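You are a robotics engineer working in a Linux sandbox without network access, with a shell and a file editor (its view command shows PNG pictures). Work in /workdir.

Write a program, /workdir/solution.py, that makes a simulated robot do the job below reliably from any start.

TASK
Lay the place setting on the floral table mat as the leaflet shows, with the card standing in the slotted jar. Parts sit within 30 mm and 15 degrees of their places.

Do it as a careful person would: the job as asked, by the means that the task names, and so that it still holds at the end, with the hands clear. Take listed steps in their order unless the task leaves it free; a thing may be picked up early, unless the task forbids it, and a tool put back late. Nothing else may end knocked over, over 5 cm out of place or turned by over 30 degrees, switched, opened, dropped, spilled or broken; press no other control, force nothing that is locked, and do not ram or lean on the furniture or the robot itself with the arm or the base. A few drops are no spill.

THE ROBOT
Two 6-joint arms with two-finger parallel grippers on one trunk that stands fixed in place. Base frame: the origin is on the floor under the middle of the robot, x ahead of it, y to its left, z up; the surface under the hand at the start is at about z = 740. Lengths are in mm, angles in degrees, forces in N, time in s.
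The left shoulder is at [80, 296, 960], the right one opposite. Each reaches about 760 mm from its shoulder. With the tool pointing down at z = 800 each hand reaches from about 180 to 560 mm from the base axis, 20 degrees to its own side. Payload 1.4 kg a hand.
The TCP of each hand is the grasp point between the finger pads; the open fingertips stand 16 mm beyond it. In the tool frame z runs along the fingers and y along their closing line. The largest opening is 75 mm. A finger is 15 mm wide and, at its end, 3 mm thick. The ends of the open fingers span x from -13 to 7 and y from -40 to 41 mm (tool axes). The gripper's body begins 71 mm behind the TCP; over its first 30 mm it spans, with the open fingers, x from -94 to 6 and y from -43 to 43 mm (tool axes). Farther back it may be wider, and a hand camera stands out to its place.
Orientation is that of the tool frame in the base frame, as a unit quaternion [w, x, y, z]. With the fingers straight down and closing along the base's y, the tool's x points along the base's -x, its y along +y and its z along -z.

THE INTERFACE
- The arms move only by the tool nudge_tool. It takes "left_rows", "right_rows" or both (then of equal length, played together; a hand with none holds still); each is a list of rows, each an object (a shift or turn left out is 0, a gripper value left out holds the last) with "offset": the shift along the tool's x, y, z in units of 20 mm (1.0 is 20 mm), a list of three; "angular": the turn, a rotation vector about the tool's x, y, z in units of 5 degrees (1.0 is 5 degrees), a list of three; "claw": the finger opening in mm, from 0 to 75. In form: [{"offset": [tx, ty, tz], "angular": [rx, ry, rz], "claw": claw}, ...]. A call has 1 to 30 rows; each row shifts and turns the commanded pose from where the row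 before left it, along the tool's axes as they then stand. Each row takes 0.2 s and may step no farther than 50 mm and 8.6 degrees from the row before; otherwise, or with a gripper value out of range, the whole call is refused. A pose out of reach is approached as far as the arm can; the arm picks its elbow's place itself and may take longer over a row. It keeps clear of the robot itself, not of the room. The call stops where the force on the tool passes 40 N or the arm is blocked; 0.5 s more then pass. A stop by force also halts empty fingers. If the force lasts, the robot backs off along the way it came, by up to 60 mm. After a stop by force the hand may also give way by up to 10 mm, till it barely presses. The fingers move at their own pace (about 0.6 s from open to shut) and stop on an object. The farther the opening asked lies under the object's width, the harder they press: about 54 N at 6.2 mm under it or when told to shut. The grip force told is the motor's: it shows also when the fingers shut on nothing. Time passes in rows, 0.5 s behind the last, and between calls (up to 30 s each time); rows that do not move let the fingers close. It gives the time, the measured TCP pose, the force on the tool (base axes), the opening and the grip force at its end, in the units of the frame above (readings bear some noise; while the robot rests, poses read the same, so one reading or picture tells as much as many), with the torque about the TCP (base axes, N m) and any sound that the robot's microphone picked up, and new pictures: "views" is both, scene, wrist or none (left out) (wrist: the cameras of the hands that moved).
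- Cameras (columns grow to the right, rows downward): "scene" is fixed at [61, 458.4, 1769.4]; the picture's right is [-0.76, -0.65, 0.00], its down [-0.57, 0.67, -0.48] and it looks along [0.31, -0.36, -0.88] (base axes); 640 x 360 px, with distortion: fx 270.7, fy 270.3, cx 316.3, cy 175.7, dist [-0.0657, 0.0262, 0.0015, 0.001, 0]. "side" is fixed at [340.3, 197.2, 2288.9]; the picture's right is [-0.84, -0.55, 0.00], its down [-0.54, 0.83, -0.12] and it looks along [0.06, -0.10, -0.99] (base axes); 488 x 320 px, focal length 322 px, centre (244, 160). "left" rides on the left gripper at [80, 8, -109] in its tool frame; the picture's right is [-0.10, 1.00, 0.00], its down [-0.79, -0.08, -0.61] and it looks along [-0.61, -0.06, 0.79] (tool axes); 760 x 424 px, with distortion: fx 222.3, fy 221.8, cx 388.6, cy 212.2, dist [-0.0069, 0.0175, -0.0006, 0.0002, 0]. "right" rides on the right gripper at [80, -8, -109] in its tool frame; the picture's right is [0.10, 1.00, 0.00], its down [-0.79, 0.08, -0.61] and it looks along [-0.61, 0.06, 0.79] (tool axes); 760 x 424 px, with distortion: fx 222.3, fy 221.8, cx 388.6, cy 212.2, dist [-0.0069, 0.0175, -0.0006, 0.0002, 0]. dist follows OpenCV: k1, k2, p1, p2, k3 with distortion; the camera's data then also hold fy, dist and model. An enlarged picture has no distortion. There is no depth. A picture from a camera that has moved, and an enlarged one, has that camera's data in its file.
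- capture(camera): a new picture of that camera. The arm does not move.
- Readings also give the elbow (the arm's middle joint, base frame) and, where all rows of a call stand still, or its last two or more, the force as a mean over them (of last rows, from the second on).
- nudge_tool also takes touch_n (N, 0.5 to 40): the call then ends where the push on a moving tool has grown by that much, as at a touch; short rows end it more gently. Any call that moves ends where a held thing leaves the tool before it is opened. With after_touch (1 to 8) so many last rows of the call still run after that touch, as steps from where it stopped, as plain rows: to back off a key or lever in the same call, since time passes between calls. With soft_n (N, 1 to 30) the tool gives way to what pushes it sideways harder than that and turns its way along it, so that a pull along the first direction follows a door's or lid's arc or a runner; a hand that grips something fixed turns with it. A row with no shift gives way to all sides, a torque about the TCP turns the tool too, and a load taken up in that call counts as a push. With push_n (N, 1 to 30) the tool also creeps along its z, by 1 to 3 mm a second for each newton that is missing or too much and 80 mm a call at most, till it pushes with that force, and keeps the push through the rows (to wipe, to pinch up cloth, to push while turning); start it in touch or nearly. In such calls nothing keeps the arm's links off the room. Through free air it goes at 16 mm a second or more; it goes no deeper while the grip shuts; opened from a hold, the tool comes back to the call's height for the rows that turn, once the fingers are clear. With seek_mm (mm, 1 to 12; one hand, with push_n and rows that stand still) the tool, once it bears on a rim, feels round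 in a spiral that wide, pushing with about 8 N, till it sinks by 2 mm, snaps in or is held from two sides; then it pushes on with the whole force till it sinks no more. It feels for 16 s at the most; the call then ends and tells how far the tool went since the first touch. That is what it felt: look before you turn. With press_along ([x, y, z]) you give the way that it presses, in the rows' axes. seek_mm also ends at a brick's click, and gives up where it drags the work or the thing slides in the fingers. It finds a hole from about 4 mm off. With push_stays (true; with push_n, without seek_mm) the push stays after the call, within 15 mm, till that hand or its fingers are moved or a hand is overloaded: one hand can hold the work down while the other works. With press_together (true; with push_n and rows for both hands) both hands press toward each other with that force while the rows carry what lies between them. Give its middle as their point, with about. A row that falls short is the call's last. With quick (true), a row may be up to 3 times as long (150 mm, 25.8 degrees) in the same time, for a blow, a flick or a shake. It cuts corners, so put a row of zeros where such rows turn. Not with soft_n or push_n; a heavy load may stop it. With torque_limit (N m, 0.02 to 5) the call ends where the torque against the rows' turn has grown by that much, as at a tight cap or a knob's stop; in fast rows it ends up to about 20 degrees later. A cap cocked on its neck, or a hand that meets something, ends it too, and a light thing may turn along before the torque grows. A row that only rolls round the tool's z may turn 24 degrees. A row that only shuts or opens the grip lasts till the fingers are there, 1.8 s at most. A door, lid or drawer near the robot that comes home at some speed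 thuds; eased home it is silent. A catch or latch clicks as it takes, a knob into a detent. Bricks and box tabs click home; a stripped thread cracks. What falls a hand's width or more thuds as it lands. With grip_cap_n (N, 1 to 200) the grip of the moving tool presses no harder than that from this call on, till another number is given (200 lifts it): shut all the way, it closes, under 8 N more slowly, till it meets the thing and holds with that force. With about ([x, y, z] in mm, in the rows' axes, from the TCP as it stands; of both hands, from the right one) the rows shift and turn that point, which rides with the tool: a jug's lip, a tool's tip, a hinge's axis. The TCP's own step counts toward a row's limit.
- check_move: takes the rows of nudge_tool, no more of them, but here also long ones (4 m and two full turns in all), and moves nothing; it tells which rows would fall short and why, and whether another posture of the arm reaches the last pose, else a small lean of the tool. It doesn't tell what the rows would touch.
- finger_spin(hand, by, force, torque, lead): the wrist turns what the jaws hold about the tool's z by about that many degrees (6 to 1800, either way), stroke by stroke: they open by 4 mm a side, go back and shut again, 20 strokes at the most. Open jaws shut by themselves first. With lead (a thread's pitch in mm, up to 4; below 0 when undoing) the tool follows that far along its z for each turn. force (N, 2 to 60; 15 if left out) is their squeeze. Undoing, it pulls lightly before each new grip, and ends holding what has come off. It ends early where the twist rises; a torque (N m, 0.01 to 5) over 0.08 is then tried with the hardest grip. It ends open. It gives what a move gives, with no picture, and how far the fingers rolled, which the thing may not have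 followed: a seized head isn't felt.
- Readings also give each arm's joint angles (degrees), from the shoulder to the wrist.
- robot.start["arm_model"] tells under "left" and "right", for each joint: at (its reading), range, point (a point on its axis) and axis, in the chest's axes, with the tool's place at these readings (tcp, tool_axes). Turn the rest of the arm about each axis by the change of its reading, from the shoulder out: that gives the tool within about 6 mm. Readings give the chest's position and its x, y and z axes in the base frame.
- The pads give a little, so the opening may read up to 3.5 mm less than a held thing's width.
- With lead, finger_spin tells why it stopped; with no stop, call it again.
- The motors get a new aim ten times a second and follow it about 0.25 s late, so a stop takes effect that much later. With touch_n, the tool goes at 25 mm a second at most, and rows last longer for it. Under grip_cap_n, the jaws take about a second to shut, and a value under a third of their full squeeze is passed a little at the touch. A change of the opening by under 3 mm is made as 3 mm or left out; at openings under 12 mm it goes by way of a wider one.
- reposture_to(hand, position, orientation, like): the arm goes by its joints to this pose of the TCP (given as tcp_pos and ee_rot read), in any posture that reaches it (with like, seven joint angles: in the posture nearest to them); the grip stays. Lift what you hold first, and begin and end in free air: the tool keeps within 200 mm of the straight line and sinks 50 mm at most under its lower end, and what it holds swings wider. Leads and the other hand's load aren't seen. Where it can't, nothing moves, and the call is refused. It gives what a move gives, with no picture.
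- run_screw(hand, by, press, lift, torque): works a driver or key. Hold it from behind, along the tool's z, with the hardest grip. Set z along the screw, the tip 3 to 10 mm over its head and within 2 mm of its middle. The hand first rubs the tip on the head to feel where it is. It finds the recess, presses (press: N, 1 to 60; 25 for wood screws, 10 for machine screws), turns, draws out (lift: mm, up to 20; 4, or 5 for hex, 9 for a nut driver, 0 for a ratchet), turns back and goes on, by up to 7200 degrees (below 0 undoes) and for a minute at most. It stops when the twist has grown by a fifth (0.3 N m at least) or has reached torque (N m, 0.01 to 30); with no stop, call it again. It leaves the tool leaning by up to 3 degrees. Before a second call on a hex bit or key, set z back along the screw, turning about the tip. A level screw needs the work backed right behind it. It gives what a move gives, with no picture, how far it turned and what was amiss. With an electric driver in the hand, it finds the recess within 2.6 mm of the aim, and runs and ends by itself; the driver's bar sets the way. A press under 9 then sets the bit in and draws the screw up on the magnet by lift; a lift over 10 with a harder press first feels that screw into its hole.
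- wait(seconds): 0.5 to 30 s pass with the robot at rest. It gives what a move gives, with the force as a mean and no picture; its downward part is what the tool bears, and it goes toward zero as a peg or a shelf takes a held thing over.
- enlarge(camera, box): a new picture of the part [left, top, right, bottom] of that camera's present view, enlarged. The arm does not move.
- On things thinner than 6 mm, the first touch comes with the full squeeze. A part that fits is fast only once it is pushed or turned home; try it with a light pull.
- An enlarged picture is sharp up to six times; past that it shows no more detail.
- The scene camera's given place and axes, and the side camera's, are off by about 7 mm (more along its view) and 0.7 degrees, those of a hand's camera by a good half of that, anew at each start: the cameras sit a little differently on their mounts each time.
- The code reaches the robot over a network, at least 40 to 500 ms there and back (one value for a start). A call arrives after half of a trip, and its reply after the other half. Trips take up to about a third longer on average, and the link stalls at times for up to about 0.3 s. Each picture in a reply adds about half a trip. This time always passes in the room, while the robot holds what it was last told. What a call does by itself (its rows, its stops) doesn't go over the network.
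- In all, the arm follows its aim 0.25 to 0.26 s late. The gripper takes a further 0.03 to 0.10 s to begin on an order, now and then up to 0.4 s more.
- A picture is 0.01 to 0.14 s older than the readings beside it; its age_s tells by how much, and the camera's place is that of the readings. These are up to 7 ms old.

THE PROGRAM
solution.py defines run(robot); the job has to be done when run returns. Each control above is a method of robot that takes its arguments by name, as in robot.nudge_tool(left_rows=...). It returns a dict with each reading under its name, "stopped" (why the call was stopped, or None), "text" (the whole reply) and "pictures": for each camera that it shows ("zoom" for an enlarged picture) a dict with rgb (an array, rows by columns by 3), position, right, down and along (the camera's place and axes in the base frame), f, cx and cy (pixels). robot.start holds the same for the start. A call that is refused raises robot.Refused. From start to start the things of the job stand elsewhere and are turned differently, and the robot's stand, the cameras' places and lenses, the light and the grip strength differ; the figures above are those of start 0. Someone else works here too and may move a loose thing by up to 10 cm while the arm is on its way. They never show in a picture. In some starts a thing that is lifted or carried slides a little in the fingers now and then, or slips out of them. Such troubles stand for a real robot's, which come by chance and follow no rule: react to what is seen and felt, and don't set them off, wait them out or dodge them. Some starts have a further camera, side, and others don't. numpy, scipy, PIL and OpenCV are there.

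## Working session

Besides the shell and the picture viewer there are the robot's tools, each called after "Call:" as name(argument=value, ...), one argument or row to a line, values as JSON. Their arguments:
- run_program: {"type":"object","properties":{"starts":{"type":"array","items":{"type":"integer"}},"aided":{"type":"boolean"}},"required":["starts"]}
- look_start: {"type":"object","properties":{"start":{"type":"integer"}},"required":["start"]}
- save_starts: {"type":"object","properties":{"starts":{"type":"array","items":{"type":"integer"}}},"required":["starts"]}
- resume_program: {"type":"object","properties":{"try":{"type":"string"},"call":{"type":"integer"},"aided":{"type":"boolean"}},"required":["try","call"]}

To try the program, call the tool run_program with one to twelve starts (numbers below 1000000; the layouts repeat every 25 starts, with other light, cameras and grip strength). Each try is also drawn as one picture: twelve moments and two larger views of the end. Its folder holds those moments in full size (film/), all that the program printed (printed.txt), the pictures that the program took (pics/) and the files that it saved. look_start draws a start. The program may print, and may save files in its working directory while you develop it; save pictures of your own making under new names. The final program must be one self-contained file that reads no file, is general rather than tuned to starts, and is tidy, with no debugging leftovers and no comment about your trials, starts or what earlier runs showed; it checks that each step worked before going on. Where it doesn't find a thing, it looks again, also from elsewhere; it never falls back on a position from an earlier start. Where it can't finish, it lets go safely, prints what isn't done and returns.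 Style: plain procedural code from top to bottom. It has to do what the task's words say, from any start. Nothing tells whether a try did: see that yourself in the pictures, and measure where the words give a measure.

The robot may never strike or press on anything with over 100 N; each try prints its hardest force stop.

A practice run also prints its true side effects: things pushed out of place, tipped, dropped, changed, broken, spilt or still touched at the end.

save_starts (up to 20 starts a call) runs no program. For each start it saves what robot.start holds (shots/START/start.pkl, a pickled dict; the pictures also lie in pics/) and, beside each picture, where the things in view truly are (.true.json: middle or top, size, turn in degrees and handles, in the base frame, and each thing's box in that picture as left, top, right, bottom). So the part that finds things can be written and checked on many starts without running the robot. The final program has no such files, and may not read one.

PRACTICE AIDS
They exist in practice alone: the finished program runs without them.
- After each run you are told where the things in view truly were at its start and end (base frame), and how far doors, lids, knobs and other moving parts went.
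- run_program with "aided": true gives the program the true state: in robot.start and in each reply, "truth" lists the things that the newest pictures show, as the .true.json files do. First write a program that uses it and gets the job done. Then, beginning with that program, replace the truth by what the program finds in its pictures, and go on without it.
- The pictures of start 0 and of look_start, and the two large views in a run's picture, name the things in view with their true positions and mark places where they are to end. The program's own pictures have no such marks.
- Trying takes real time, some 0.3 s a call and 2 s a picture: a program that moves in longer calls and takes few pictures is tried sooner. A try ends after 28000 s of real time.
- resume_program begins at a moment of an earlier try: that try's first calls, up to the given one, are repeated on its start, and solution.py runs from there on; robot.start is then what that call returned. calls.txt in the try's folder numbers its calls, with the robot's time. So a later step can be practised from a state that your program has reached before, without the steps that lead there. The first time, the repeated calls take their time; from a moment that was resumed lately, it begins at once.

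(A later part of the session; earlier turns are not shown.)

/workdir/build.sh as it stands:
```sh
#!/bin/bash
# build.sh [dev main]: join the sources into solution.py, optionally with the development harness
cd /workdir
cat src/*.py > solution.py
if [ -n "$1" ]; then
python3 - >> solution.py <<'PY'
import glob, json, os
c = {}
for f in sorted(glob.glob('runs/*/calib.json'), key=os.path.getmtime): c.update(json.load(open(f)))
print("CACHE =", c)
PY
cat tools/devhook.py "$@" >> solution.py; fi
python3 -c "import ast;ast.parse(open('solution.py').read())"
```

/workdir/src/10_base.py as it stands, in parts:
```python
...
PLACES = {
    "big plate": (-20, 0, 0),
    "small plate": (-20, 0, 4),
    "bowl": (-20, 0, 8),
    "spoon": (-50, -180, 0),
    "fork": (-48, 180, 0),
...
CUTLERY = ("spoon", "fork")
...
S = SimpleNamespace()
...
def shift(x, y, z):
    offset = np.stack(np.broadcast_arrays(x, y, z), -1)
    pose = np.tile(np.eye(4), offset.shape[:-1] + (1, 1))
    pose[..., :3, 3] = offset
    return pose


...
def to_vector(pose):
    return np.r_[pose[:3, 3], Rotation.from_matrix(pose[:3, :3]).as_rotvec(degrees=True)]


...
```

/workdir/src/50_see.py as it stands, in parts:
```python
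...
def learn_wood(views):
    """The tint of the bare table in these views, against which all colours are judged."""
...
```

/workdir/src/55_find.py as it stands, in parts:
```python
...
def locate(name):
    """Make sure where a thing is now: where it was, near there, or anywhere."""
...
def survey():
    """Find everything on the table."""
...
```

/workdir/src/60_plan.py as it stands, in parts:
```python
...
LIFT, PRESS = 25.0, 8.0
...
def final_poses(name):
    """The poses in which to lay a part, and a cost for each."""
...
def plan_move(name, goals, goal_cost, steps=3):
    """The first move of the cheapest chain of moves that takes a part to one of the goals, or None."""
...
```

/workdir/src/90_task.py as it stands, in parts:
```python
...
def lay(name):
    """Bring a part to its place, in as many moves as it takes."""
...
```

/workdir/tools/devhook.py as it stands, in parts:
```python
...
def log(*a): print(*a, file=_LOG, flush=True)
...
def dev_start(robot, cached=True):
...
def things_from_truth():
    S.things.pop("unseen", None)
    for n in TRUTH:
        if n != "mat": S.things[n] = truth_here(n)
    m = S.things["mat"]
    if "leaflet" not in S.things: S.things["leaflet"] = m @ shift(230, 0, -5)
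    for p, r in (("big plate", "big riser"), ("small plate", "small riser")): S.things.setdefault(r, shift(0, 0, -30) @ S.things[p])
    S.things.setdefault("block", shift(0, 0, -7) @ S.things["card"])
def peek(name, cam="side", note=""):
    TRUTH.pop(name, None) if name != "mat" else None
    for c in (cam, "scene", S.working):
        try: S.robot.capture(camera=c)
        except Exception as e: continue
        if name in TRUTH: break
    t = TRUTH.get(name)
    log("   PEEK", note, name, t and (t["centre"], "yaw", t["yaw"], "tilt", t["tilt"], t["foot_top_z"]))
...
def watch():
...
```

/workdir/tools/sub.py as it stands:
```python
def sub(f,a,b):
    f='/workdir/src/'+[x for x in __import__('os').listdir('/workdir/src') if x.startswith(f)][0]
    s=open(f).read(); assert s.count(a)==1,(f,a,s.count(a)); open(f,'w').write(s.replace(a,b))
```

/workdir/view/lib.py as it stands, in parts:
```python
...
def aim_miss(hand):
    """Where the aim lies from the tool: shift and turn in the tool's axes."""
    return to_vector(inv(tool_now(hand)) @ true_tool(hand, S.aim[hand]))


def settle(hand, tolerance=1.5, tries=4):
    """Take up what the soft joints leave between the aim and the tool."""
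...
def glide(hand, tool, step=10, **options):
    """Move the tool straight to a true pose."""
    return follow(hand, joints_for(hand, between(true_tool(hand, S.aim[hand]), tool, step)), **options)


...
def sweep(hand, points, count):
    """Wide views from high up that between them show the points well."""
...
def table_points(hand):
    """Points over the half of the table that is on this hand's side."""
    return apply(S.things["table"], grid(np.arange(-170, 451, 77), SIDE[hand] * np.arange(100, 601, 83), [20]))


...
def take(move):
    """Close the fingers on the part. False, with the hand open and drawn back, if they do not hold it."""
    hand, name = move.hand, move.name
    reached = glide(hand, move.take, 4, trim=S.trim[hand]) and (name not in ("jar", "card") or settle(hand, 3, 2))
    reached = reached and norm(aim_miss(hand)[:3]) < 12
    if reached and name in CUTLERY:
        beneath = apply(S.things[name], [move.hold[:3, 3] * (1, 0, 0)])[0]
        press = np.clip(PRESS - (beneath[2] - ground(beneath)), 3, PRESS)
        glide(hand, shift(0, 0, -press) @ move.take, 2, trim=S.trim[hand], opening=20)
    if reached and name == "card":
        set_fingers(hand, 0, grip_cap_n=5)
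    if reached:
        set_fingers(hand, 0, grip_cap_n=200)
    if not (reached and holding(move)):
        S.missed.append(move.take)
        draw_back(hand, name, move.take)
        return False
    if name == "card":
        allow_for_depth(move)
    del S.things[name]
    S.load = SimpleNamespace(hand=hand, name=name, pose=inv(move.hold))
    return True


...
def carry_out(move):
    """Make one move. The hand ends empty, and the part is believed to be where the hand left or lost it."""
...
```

View /workdir/view/a.png

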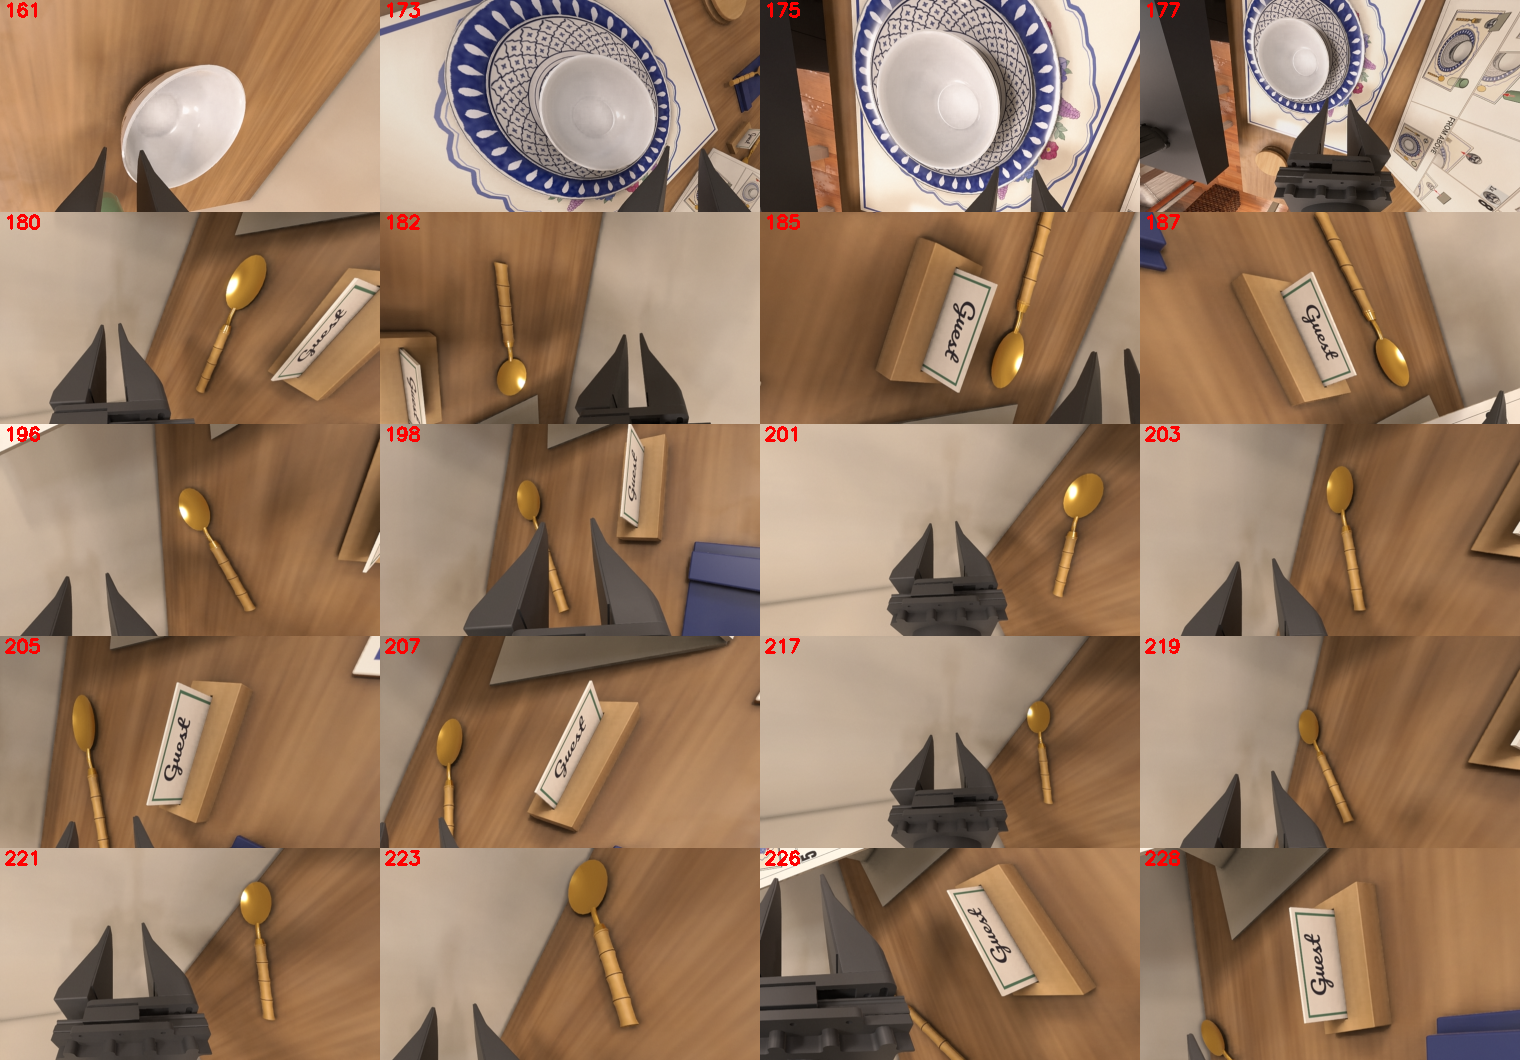

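```bash
cd /workdir; grep -a -n -E '^(left|right) |plan_move|make_room|^take|FAILED|glance' runs/033_start116/log.txt | cut -c1-190 | head -40
cat > tools/main_spoon.py <<'E'
@guarded
def run(robot):
    global take, PLACES
    dev_start(robot, False); watch()
    survey()
    _take = take
    def take(m):
        if m.name in CUTLERY:
            peek(m.name, note="before"); log("   hold", to_vector(m.hold).round(), "come", to_vector(m.come).round(), "z axis", m.take[:3, 2].round(2), "y axis", m.take[:3, 1].round(2), "take", m.take[:3, 3])
        r = _take(m)
        if m.name in CUTLERY: peek(m.name, note="after")
        return r
    try:
        for name in list(PLACES)[:4]: lay(name)
    except Unfinished as e: log(e)
E
./build.sh tools/main_spoon.py
```

```text
42:left [ 0.3 -0.4  0.2 -6.   1.   1.2  0.4 -0.5  1.2  0.2 -1.   0.   1.3 -5.5  2.6  0.1  0.   0.   0.   0.1  0.1  0.6]
43:right [-0.1  0.3  0.4  0.1  0.8  2.8 -0.4  0.5  0.4  0.1 -1.3 -0.   0.6  0.4 -1.   0.4  0.2  0.   0.   0.1  0.3  0.3]
95:plan_move @77 big plate   r c  15 last q[ 46  75  67 -28 -50  58]->[  1  67  79  53 -71 -34] mis0 lean0 at[ 79. -95.  15.] out23 (1s)
101:glance @82 big plate 0.98 seen0.6 moved[-3.  1.] [286 332 770   0] err[-5  0  0] (0s)
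104:take @84 big plate True width 3.4 (0s)
117:glance @95 mat 0.68 seen0.4 moved[-0.  1.] [366 -50 745  -1] err[0 1 0] yaw0 (0s)
124:plan_move @99 small plate l c   3 last q[-58  73  67 -16  29 -77]->[-18  49 117  -8  57 -34] mis0 lean0 at[ 0. 94. 14.] out0 (2s)
129:glance @103 small plate 0.86 seen0.9 moved[-0.  1.] [ 285 -398  770    0] err[ 0 -1  0] (0s)
132:take @105 small plate True width 4.1 (0s)
146:glance @117 mat 0.96 seen0.6 moved[4. 0.] [370 -50 745  -1] err[4 0 0] yaw-0 (0s)
154:plan_move @122 bowl        r c   3 last q[-29  37 101  26  -8  59]->[ 24  21 124  22 -13  44] mis0 lean0 at[-62.   0.  58.] out0 (12s)
160:glance @127 bowl 0.84 seen0.8 moved[ 1. -0.] [ 524 -452  740    0] err[2 0 0] (0s)
164:take @130 bowl True width 6.6 (0s)
178:glance @142 mat 0.99 seen0.7 moved[0. 1.] [366 -50 745  -1] err[0 1 0] yaw0 (0s)
186:plan_move @147 spoon       l c 145 via [401. 399.  89.] q[ 6 77 48 17 35 51]->[ -5  57  84  68 -52 -97] mis30 lean0 at[-26.  -4.  18.] out0 (79s)
192:plan_move @151 spoon       l c 133 via [450. 248.  -1.] q[ 5 74 50 20 23 56]->[-23  33 136 -19 -33  -3] mis30 lean0 at[-47.  -6.  20.] out0 (58s)
193:make_room @151 spoon False (66s)
196:glance @153 spoon none (0s)
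202:take @158 spoon False width 30.0 (0s)
214:plan_move @167 spoon       l c 144 via [399. 149.  -1.] q[ 2 81 41 11 14 32]->[-41  33 139 -26 -41 -17] mis30 lean0 at[-26.  -4.  18.] out0 (19s)
220:plan_move @171 spoon       l c 136 via [450. 248.  -1.] q[ 6 79 40 23 18 51]->[-24  30 142 -21 -34  -5] mis15 lean0 at[-71.  -6.  20.] out0 (69s)
221:make_room @171 spoon False (77s)
224:glance @173 spoon none (0s)
228:take @176 spoon True width 10.9 (0s)
239:plan_move @185 spoon       r c  23 last q[ 48  69  49  48 -14  47]->[  3  24 135  21 -19  -3] mis0 lean0 at[-34.  -4.  19.] out0 (9s)
245:glance @190 spoon 0.74 seen1.0 moved[1. 0.] [404 149 745   0] err[ 1 -1  0] yaw1 (1s)
250:take @194 spoon True width 12.0 (0s)
262:glance @204 mat 0.68 seen0.4 moved[ 0. -0.] [366 -51 745  -1] err[0 0 0] yaw0 (0s)
275:plan_move @213 fork        l c  16 last q[  8  53  76  56  -6 -68]->[-31  30 121  26  -6 -31] mis0 lean0 at[-12.   0.  18.] out0 (16s)
278:glance @215 fork 0.80 seen1.0 moved[-2.  6.] [484 353 755  75] err[-3  9 -2] yaw1 tilt2 (1s)
283:take @219 fork True width 11.6 (0s)
295:glance @229 mat 0.68 seen0.4 moved[1. 2.] [367 -49 745   0] err[1 2 0] yaw0 (0s)
303:plan_move @234 glass       r c   3 last q[-45  59  59  61 -10  92]->[  1  46  82  54 -11  79] mis0 lean0 at[ 0.  0. 68.] out0 (22s)
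310:glance @240 glass 0.79 seen1.0 moved[-0. -1.] [ 460 -604  740    0] err[ 1 -2  0] (1s)
314:take @243 glass True width 58.4 (0s)
328:glance @255 mat 0.65 seen0.4 moved[ 1. -0.] [368 -51 745   0] err[1 0 0] yaw0 (0s)
336:plan_move @260 jar         l c  20 last q[ 14  67  62  13 -27 -25]->[-11  54  81  40  49  74] mis0 lean0 at[ 0.  0. 32.] out0 (1s)
341:glance @264 jar none (0s)
344:take @266 jar True width 44.7 (0s)
356:glance @276 mat 0.83 seen0.5 moved[-2.  0.] [364 -50 745  -1] err[-2  0  0] yaw0 (0s)
```

Call:
run_program(
  starts=[191],
  aided=true,
)

```text
start 191: the program ran to its end; ended at 700 s after 185 calls; force stops 0; side effects: none; picture: runs/039_start191/film.png
truly, at the start (base frame, mm): blue-rimmed plate middle [286.0, 332.0, 780.0], turned -89.0 degrees; small lattice plate middle [289.0, -397.0, 780.0], turned -99.0 degrees; blue floral bowl middle [527.0, -450.0, 774.0], turned 131.0 degrees; bamboo fork middle [482.0, 346.0, 764.0], turned -15.0 degrees; bamboo spoon middle [700.0, 288.0, 746.0], turned -171.0 degrees; green glass middle [465.0, -600.0, 790.0], turned -106.0 degrees; slotted jar middle [619.0, 511.0, 761.0], turned -129.0 degrees; green-edged card middle [614.0, 244.0, 774.0], turned -88.0 degrees; plate riser middle [289.0, -397.0, 755.0], turned -99.0 degrees; cutlery rest middle [516.0, 378.0, 749.0], turned -92.0 degrees; floral table mat middle [366.0, -50.0, 742.0], turned -90.0 degrees; card block middle [614.0, 244.0, 750.0], turned -88.0 degrees; place setting leaflet middle [698.0, -50.0, 873.0], turned -81.0 degrees
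truly, at the end (base frame, mm): blue-rimmed plate middle [351.0, -53.0, 755.0], turned -90.0 degrees; small lattice plate middle [353.0, -53.0, 759.0], turned -99.0 degrees; blue floral bowl middle [339.0, -52.0, 786.0], turned -155.0 degrees; bamboo fork middle [482.0, 346.0, 764.0], turned -15.0 degrees; bamboo spoon middle [768.0, 319.0, 746.0], turned -138.0 degrees; green glass middle [465.0, -600.0, 790.0], turned -106.0 degrees; slotted jar middle [619.0, 511.0, 761.0], turned -129.0 degrees; green-edged card middle [614.0, 244.0, 774.0], turned -88.0 degrees; card block middle [614.0, 244.0, 750.0], turned -88.0 degrees; cutlery rest middle [516.0, 378.0, 749.0], turned -92.0 degrees; plate riser middle [289.0, -397.0, 755.0], turned -99.0 degrees; plate riser middle [286.0, 332.0, 755.0], turned -89.0 degrees; place setting leaflet middle [698.0, -50.0, 873.0], turned -81.0 degrees; floral table mat middle [366.0, -50.0, 742.0], turned -90.0 degrees
```

```bash
cd /workdir; grep -a -n -E '^(left|right) ' runs/039_start191/log.txt; n=$(grep -a -n 'lay .* bowl DONE' runs/039_start191/log.txt | cut -d: -f1); tail -n +$n runs/039_start191/log.txt | grep -av enlarge | cut -c1-210
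```

```text
43:left [ 0.2 -0.2  0.3 -6.2  0.8  1.2 -0.6 -0.3  2.4  0.2 -1.   0.   2.9  4.3  0.6  0.1  0.1 -0.   0.   0.   0.1  0.5]
44:right [-0.4  0.2  0.4  0.3  0.6  2.9  0.6  0.3 -0.7 -0.1 -1.3 -0.1  2.7 -2.9 -4.  -0.1 -0.   0.   0.   0.1  0.3  0.6]
lay @136 bowl DONE off [-7. -2.  0.  1.] (16s)
#137 t462 r n15 [ 255.7 -393.6 1011.5] miss [-1.8 -0.6  3.7] q [-25. -13. 108.  73.   0.  -0.] F [1.1, 0.3, 0.3] op 26.4 0.0   
#138 t467 l n18 [708.4 252.4 977.3] miss [-1.2 -1.2  3.8] q [  2.  54.  53.  20.   9. -81.] F [0.5, -0.4, -0.2] op 13.2 0.1   
#140 t474 l n25 [694.8 334.9 947.1] miss [-2.  -0.6 -1.4] q [ -7.  61.  48.  20. -31.  63.] F [-1.7, -0.3, 0.3] op 13.2 0.1   
search @141 spoon v2 0.79 seen1.0 [705 287 740 -82] err[0 6 0] yaw-0 next[0.79, 0.38] (7s)
plan_move @141 spoon       l c 152 via [402. 397.  89.] q[ 6 78 45 18 35 51]->[ -5  58  83  69 -52 -97] mis30 lean0 at[-26.  -4.  18.] out0 (62s)
#142 t507 l n13 [479.4 170.3 891.5] miss [-1.  -0.4 -0.2] q [-21.  53.  49.  82.  -3.  51.] F [0.9, -0.2, 0.4] op 13.2 0.0   
#144 t512 l n15 [590.8 144.5 878.4] miss [-1.3 -0.1  0.8] q [-30.  52.  85.  -3. -44.  76.] F [0.2, -0.2, 0.1] op 13.2 0.2   
search @145 card v2 0.66 seen1.0 [615 241 747   3] err[-2  3  0] yaw2 next[0.26, 0.25] (2s)
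plan_move @145 spoon       l c 135 via [450. 246.  -1.] q[ 5 75 47 22 23 56]->[-23  33 135 -19 -33  -3] mis30 lean0 at[-47.  -6.  20.] out0 (53s)
make_room @145 spoon False (59s)
#146 t548 l n22 [661.1 331.6 785.2] miss [-0.7  1.4  1.2] q [ 9. 66. 64. 13. 36. 54.] F [0.3, -0.5, 0.3] op 39.1 0.1   
#147 t549 l n2 [660.6 329.1 783.6] miss [-1.2 -1.1 -0.5] q [ 9. 66. 63. 14. 37. 54.] F [-0.4, -0.2, -0.3] op 39.1 0.2   
#148 t550 l n2 [661.1 330.2 783.3] miss [-0.7 -0.  -0.8] q [ 9. 66. 62. 15. 37. 54.] F [-2.3, -1.4, 0.7] op 39.1 0.1   
glance @148 spoon none (0s)
#149 capture {'camera': 'side'}
   PEEK before spoon ([700.0, 288.0, 746.0], 'yaw', -171.0, 'tilt', 0, [740.0, 753.0])
   hold [-26.  -4.  18.  10. 126.  20.] come [-22. -11.  18. -24. 127.  36.] z axis [ 0.6 -0.5 -0.6] y axis [0.8 0.6 0.3] take [690.5 307.3 758. ]
#150 t554 l n12 [689.6 313.8 767.8] miss [-0.9  6.4  9.8] q [ 7. 77. 45. 20. 35. 51.] F [-8.8, 1.4, 4.1] op 38.9 0.1   
#151 t555 l n5 [695.6 309.6 765.7] miss [ 5.1  2.3 15.7] q [ 6. 78. 44. 18. 34. 51.] F [-2.1, -0.4, 1.7] op 20.2 0.1   
#152 t557 l n1 [696.3 306.4 762.1] miss [ 5.8 -0.9 12.1] q [ 6. 78. 44. 17. 35. 51.] F [-0.8, -0.3, 1.0] op 0.0 41.9 {'grip_cap_n': 200} stopped in row 1 (left hand): the held thing left the tool; the commanded
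#153 reposture_to {'hand': 'left', 'position': [708.4, 303.6, 736.9999999999999], 'like': [-6.3, 78.4, 0.0, 44.6, 16.5, 55.0, -51.0], 'orientation': [0.424864489838166, 0.43686066366889076, 0.7877487482175881, 
#154 t559 l n1 [702.6 310.5 768.2] miss [6.3 4.1 6.1] q [ 6. 79. 44. 16. 34. 51.] F [1.4, 1.3, -0.1] op 30.0 0.0   
#155 t561 l n7 [663.7 329.4 783.1] miss [ 1.9 -0.8 -1. ] q [ 9. 67. 62. 14. 36. 54.] F [5.1, 1.2, -1.7] op 30.0 0.1   
take @155 spoon False width 30.0 (0s)
#156 capture {'camera': 'side'}
   PEEK after spoon ([741.0, 300.0, 746.0], 'yaw', -151.0, 'tilt', 0, [740.0, 753.0])
#157 t567 l n21 [709.5 254.3 975. ] miss [-0.1  0.7  1.5] q [  2.  55.  53.  20.  10. -80.] F [3.9, 0.9, 0.5] op 30.0 0.0   
#159 t574 l n25 [697.6 335.3 947.7] miss [ 0.8 -0.2 -0.8] q [ -7.  62.  46.  21. -31.  63.] F [0.5, 0.0, 0.5] op 30.0 0.0   
search @160 spoon v2 0.68 seen1.0 [746 300 740 -62] err[1 7 0] yaw0 next[0.34] (5s)
#161 t584 l n14 [611.7 261.4 878.6] miss [ 0.8 -0.8  0. ] q [-15.  59.  53.  52. -27.  88.] F [0.6, 0.3, 0.0] op 30.0 0.2   
#163 t589 l n14 [694.5 310.2 972.4] miss [0.1 0.9 0.9] q [  9.  56.  49.  34.  48. 109.] F [-1.1, 0.3, 0.1] op 30.0 0.1   
search @164 spoon v2 0.71 seen1.0 [745 294 740 -62] err[-1  1  0] yaw0 next[0.34, 0.3] (6s)
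plan_move @164 spoon       l c 140 via [399. 147.  -1.] q[ 1 80 44  7 12 37]->[-43  36 135 -22 -46 -16] mis30 lean0 at[-27.  -5.  18.] out0 (10s)
#165 t611 l n15 [480.2 168.8 893. ] miss [-0.1 -1.8  1.3] q [-22.  53.  49.  82.  -3.  51.] F [1.0, -0.3, -0.7] op 30.0 0.2   
#167 t615 l n15 [491.4 197.7 857.3] miss [ 0.4 -0.  -0.7] q [-33.  44. 100.  27. -54. 105.] F [1.9, -0.7, -0.7] op 30.0 0.0   
search @168 card v2 0.80 seen1.0 [616 242 747   3] err[-2  4  0] yaw2 next[] (2s)
plan_move @168 spoon       l c 142 via [399. 147.  -1.] q[ 1 80 44  7 12 37]->[-43  36 135 -22 -46 -16] mis30 lean0 at[-27.  -5.  18.] out0 (54s)
make_room @168 spoon False (60s)
#169 t652 l n26 [686.6 315.7 783.5] miss [-0.  -0.5  0.1] q [ 2. 65. 69. -3. 13. 38.] F [-0.7, -0.5, 0.7] op 30.0 0.0   
glance @169 spoon none (0s)
#170 capture {'camera': 'side'}
   PEEK before spoon ([741.0, 300.0, 746.0], 'yaw', -151.0, 'tilt', 0, [740.0, 753.0])
   hold [-27.  -5.  18.  13. 125.  27.] come [-22. -13.  18. -20. 128.  43.] z axis [ 0.8 -0.2 -0.6] y axis [0.5 0.8 0.4] take [722.8 307.  758.3]
#171 t655 l n12 [725.  308.9 768.7] miss [ 2.2  1.9 10.4] q [ 1. 79. 44.  7. 12. 37.] F [-2.9, 1.2, 2.2] op 30.0 0.0   
#172 t657 l n5 [729.  307.8 766.3] miss [ 6.1  0.9 15.9] q [ 1. 80. 44.  5. 12. 37.] F [-2.5, 0.2, 3.3] op 19.9 0.0   
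#173 t658 l n1 [731.3 307.8 769. ] miss [ 8.4  0.9 18.7] q [ 1. 80. 43.  5. 12. 37.] F [0.5, 0.1, 0.5] op 0.0 41.1 {'grip_cap_n': 200}  
#174 t659 l n1 [732.5 312.4 769.1] miss [ 9.6  5.5 18.7] q [ 1. 81. 42.  5. 12. 37.] F [-0.1, 0.7, 2.2] op 30.0 0.0   
#175 t662 l n8 [690.  315.7 787.1] miss [ 3.3 -0.5  3.7] q [ 2. 65. 69. -4. 13. 38.] F [1.4, 0.6, 0.2] op 30.0 0.1   
take @175 spoon False width 30.0 (0s)
#176 capture {'camera': 'side'}
   PEEK after spoon ([768.0, 319.0, 746.0], 'yaw', -138.0, 'tilt', 0, [740.0, 753.0])
#177 t667 l n17 [609.9 262.8 882.2] miss [-1.   0.6  3.7] q [-15.  57.  55.  51. -27.  88.] F [-0.7, 0.5, 0.0] op 30.0 0.1   
#179 t675 l n30 [738.7 254.6 976.3] miss [ 1.8 -0.8 -1.7] q [  2.  60.  48.  13.   9. -92.] F [-1.2, -0.3, -0.7] op 30.0 0.1   
#180 t676 l n2 [738.7 254.6 976.3] miss [ 1.8 -0.8 -1.7] q [  2.  60.  48.  13.   9. -92.] F [-0.9, 0.9, 0.6] op 30.0 0.1   
search @181 spoon v2 0.64 seen1.0 [756 314 763 -44] err[-17   2  23] yaw4 next[0.2, 0.16] (6s)
plan_move @181 spoon NONE (10s)
#182 t696 l n10 [568.1 286.3 878.4] miss [-2.7 -2.4 -2. ] q [   8.   35.  111.   -8.   18. -103.] F [0.2, -0.5, -0.5] op 30.0 0.2   
#184 t700 l n7 [612.9 349.  896.4] miss [-0.6  0.2 -0.8] q [  18.   48.   94.   -9.   38. -111.] F [0.0, -0.9, 0.3] op 30.0 0.1   
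search @185 card v2 0.74 seen1.0 [618 242 747   2] err[0 3 0] yaw0 next[0.2] (2s)
plan_move @185 spoon NONE (53s)
make_room @185 spoon False (58s)
the arms find no way to move the spoon
```

```bash
cd /workdir; python3 - <<'E'
exec(open('tools/sub.py').read())
sub('70','''    reached = glide(hand, move.take, 4, trim=S.trim[hand]) and (name not in ("jar", "card") or settle(hand, 3, 2))
    reached = reached and norm(aim_miss(hand)[:3]) < 12
''','''    # The fingers come down on cutlery from straight above: aslant, the farther one would push the handle away.
    if name in CUTLERY and glide(hand, shift(move.draw_out, 0, LIFT + 4) @ move.take, 6, trim=S.trim[hand]):
        settle(hand)
    reached = glide(hand, move.take, 4, trim=S.trim[hand]) and (name not in ("jar", "card") or settle(hand, 3, 2))
    reached = reached and norm(aim_miss(hand)[:3]) < (16 if name in CUTLERY else 12)
''')
E
cat > tools/main_spoon.py <<'E'
@guarded
def run(robot):
    global take
    dev_start(robot, True); things_from_truth(); watch()
    S.wood["left"] = S.wood["right"] = learn_wood(sweep("left", table_points("left"), 2))
    _take = take
    def take(m):
        peek(m.name, note="before"); log("   z axis", m.take[:3, 2].round(2), "y axis", m.take[:3, 1].round(2), "take", m.take[:3, 3])
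        r = _take(m)
        peek(m.name, note="after")
        return r
    name = max(CUTLERY, key=lambda n: S.things[n][0, 3])
    for _ in range(3):
        locate(name)
        move = plan_move(name, *final_poses(name), 3)
        if move is None: break
        carry_out(move)
        if S.things[name][0, 3] < 560: break
E
./build.sh tools/main_spoon.py
```

```text
(no output)
```

Call:
run_program(
  starts=[191,116,139,147],
  aided=true,
)

```text
start 191: the program ran to its end; ended at 26 s after 10 calls; force stops 0; side effects: none; picture: runs/040_start191/film.png
truly, at the start (base frame, mm): blue-rimmed plate middle [286.0, 332.0, 780.0], turned -89.0 degrees; small lattice plate middle [289.0, -397.0, 780.0], turned -99.0 degrees; blue floral bowl middle [527.0, -450.0, 774.0], turned 131.0 degrees; bamboo fork middle [482.0, 346.0, 764.0], turned -15.0 degrees; bamboo spoon middle [700.0, 288.0, 746.0], turned -171.0 degrees; green glass middle [465.0, -600.0, 790.0], turned -106.0 degrees; slotted jar middle [619.0, 511.0, 761.0], turned -129.0 degrees; green-edged card middle [614.0, 244.0, 774.0], turned -88.0 degrees; plate riser middle [289.0, -397.0, 755.0], turned -99.0 degrees; cutlery rest middle [516.0, 378.0, 749.0], turned -92.0 degrees; floral table mat middle [366.0, -50.0, 742.0], turned -90.0 degrees; card block middle [614.0, 244.0, 750.0], turned -88.0 degrees; place setting leaflet middle [698.0, -50.0, 873.0], turned -81.0 degrees
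truly, at the end (base frame, mm): blue-rimmed plate middle [286.0, 332.0, 780.0], turned -89.0 degrees; small lattice plate middle [289.0, -397.0, 780.0], turned -99.0 degrees; blue floral bowl middle [527.0, -450.0, 774.0], turned 131.0 degrees; bamboo fork middle [482.0, 346.0, 764.0], turned -15.0 degrees; bamboo spoon middle [700.0, 288.0, 746.0], turned -171.0 degrees; green glass middle [465.0, -600.0, 790.0], turned -106.0 degrees; slotted jar middle [619.0, 511.0, 761.0], turned -129.0 degrees; green-edged card middle [614.0, 244.0, 774.0], turned -88.0 degrees; card block middle [614.0, 244.0, 750.0], turned -88.0 degrees; cutlery rest middle [516.0, 378.0, 749.0], turned -92.0 degrees; place setting leaflet middle [698.0, -50.0, 873.0], turned -81.0 degrees; floral table mat middle [366.0, -50.0, 742.0], turned -90.0 degrees

start 116: the program ran to its end; ended at 33 s after 11 calls; force stops 0; side effects: none; picture: runs/040_start116/film.png
truly, at the start (base frame, mm): blue-rimmed plate middle [286.0, 332.0, 780.0], turned -89.0 degrees; small lattice plate middle [289.0, -397.0, 780.0], turned -99.0 degrees; blue floral bowl middle [527.0, -450.0, 774.0], turned 131.0 degrees; bamboo fork middle [482.0, 346.0, 764.0], turned -15.0 degrees; bamboo spoon middle [700.0, 288.0, 746.0], turned -171.0 degrees; green glass middle [465.0, -600.0, 790.0], turned -106.0 degrees; slotted jar middle [619.0, 511.0, 761.0], turned -129.0 degrees; green-edged card middle [614.0, 244.0, 774.0], turned -88.0 degrees; cutlery rest middle [516.0, 378.0, 749.0], turned -92.0 degrees; floral table mat middle [366.0, -50.0, 742.0], turned -90.0 degrees; card block middle [614.0, 244.0, 750.0], turned -88.0 degrees; place setting leaflet middle [698.0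, -50.0, 873.0], turned -81.0 degrees
truly, at the end (base frame, mm): blue-rimmed plate middle [286.0, 332.0, 780.0], turned -89.0 degrees; small lattice plate middle [289.0, -397.0, 780.0], turned -99.0 degrees; blue floral bowl middle [527.0, -450.0, 774.0], turned 131.0 degrees; bamboo fork middle [482.0, 346.0, 764.0], turned -15.0 degrees; bamboo spoon middle [700.0, 288.0, 746.0], turned -171.0 degrees; green glass middle [465.0, -600.0, 790.0], turned -106.0 degrees; slotted jar middle [619.0, 511.0, 761.0], turned -129.0 degrees; green-edged card middle [614.0, 244.0, 774.0], turned -88.0 degrees; card block middle [614.0, 244.0, 750.0], turned -88.0 degrees; plate riser middle [289.0, -397.0, 755.0], turned -99.0 degrees; cutlery rest middle [516.0, 378.0, 749.0], turned -92.0 degrees; place setting leaflet middle [698.0, -50.0, 873.0], turned -81.0 degrees; floral table mat middle [366.0, -50.0, 742.0], turned -90.0 degrees

start 139: the program ran to its end; ended at 203 s after 72 calls; force stops 0; side effects: none; picture: runs/040_start139/film.png
truly, at the start (base frame, mm): blue-rimmed plate middle [318.0, 407.0, 780.0], turned -74.0 degrees; small lattice plate middle [289.0, -357.0, 780.0], turned -103.0 degrees; blue floral bowl middle [505.0, -322.0, 774.0], turned -90.0 degrees; bamboo fork middle [676.0, 529.0, 746.0], turned 6.0 degrees; bamboo spoon middle [532.0, 549.0, 764.0], turned -179.0 degrees; green glass middle [624.0, -468.0, 790.0], turned 5.0 degrees; slotted jar middle [536.0, 336.0, 761.0], turned -82.0 degrees; green-edged card middle [621.0, 344.0, 774.0], turned -113.0 degrees; plate riser middle [318.0, 407.0, 755.0], turned -74.0 degrees; floral table mat middle [366.0, 50.0, 742.0], turned -90.0 degrees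; cutlery rest middle [558.0, 513.0, 749.0], turned -92.0 degrees; card block middle [621.0, 344.0, 750.0], turned -113.0 degrees; plate riser middle [289.0, -357.0, 755.0], turned -103.0 degrees
truly, at the end (base frame, mm): blue-rimmed plate middle [318.0, 407.0, 780.0], turned -74.0 degrees; small lattice plate middle [289.0, -357.0, 780.0], turned -103.0 degrees; blue floral bowl middle [505.0, -322.0, 774.0], turned -90.0 degrees; bamboo fork middle [698.0, 496.0, 746.0], turned -29.0 degrees; bamboo spoon middle [532.0, 549.0, 764.0], turned -179.0 degrees; green glass middle [624.0, -468.0, 790.0], turned 5.0 degrees; slotted jar middle [536.0, 336.0, 761.0], turned -82.0 degrees; green-edged card middle [621.0, 344.0, 774.0], turned -113.0 degrees; card block middle [621.0, 344.0, 750.0], turned -113.0 degrees; cutlery rest middle [558.0, 513.0, 749.0], turned -92.0 degrees; plate riser middle [289.0, -357.0, 755.0], turned -103.0 degrees; place setting leaflet middle [718.0, 50.0, 873.0], turned -87.0 degrees

start 147: the program ran to its end; ended at 25 s after 10 calls; force stops 0; side effects: none; picture: runs/040_start147/film.png
truly, at the start (base frame, mm): blue-rimmed plate middle [301.0, 375.0, 780.0], turned -97.0 degrees; small lattice plate middle [291.0, -425.0, 780.0], turned -98.0 degrees; blue floral bowl middle [576.0, -366.0, 774.0], turned -178.0 degrees; bamboo fork middle [782.0, 326.0, 746.0], turned -61.0 degrees; bamboo spoon middle [569.0, 373.0, 764.0], turned 176.0 degrees; green glass middle [636.0, -517.0, 790.0], turned 128.0 degrees; slotted jar middle [578.0, 230.0, 761.0], turned -74.0 degrees; green-edged card middle [675.0, 308.0, 774.0], turned -122.0 degrees; floral table mat middle [416.0, -50.0, 742.0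], turned -90.0 degrees; cutlery rest middle [542.0, 371.0, 749.0], turned -94.0 degrees; plate riser middle [291.0, -425.0, 755.0], turned -98.0 degrees
truly, at the end (base frame, mm): blue-rimmed plate middle [301.0, 375.0, 780.0], turned -97.0 degrees; small lattice plate middle [291.0, -425.0, 780.0], turned -98.0 degrees; blue floral bowl middle [576.0, -366.0, 774.0], turned -178.0 degrees; bamboo fork middle [782.0, 326.0, 746.0], turned -61.0 degrees; bamboo spoon middle [569.0, 373.0, 764.0], turned 176.0 degrees; green glass middle [636.0, -517.0, 790.0], turned 128.0 degrees; slotted jar middle [578.0, 230.0, 761.0], turned -74.0 degrees; green-edged card middle [675.0, 308.0, 774.0], turned -122.0 degrees; card block middle [675.0, 308.0, 750.0], turned -122.0 degrees; place setting leaflet middle [751.0, -34.0, 873.0], turned -93.0 degrees; cutlery rest middle [542.0, 371.0, 749.0], turned -94.0 degrees; floral table mat middle [416.0, -50.0, 742.0], turned -90.0 degrees
```

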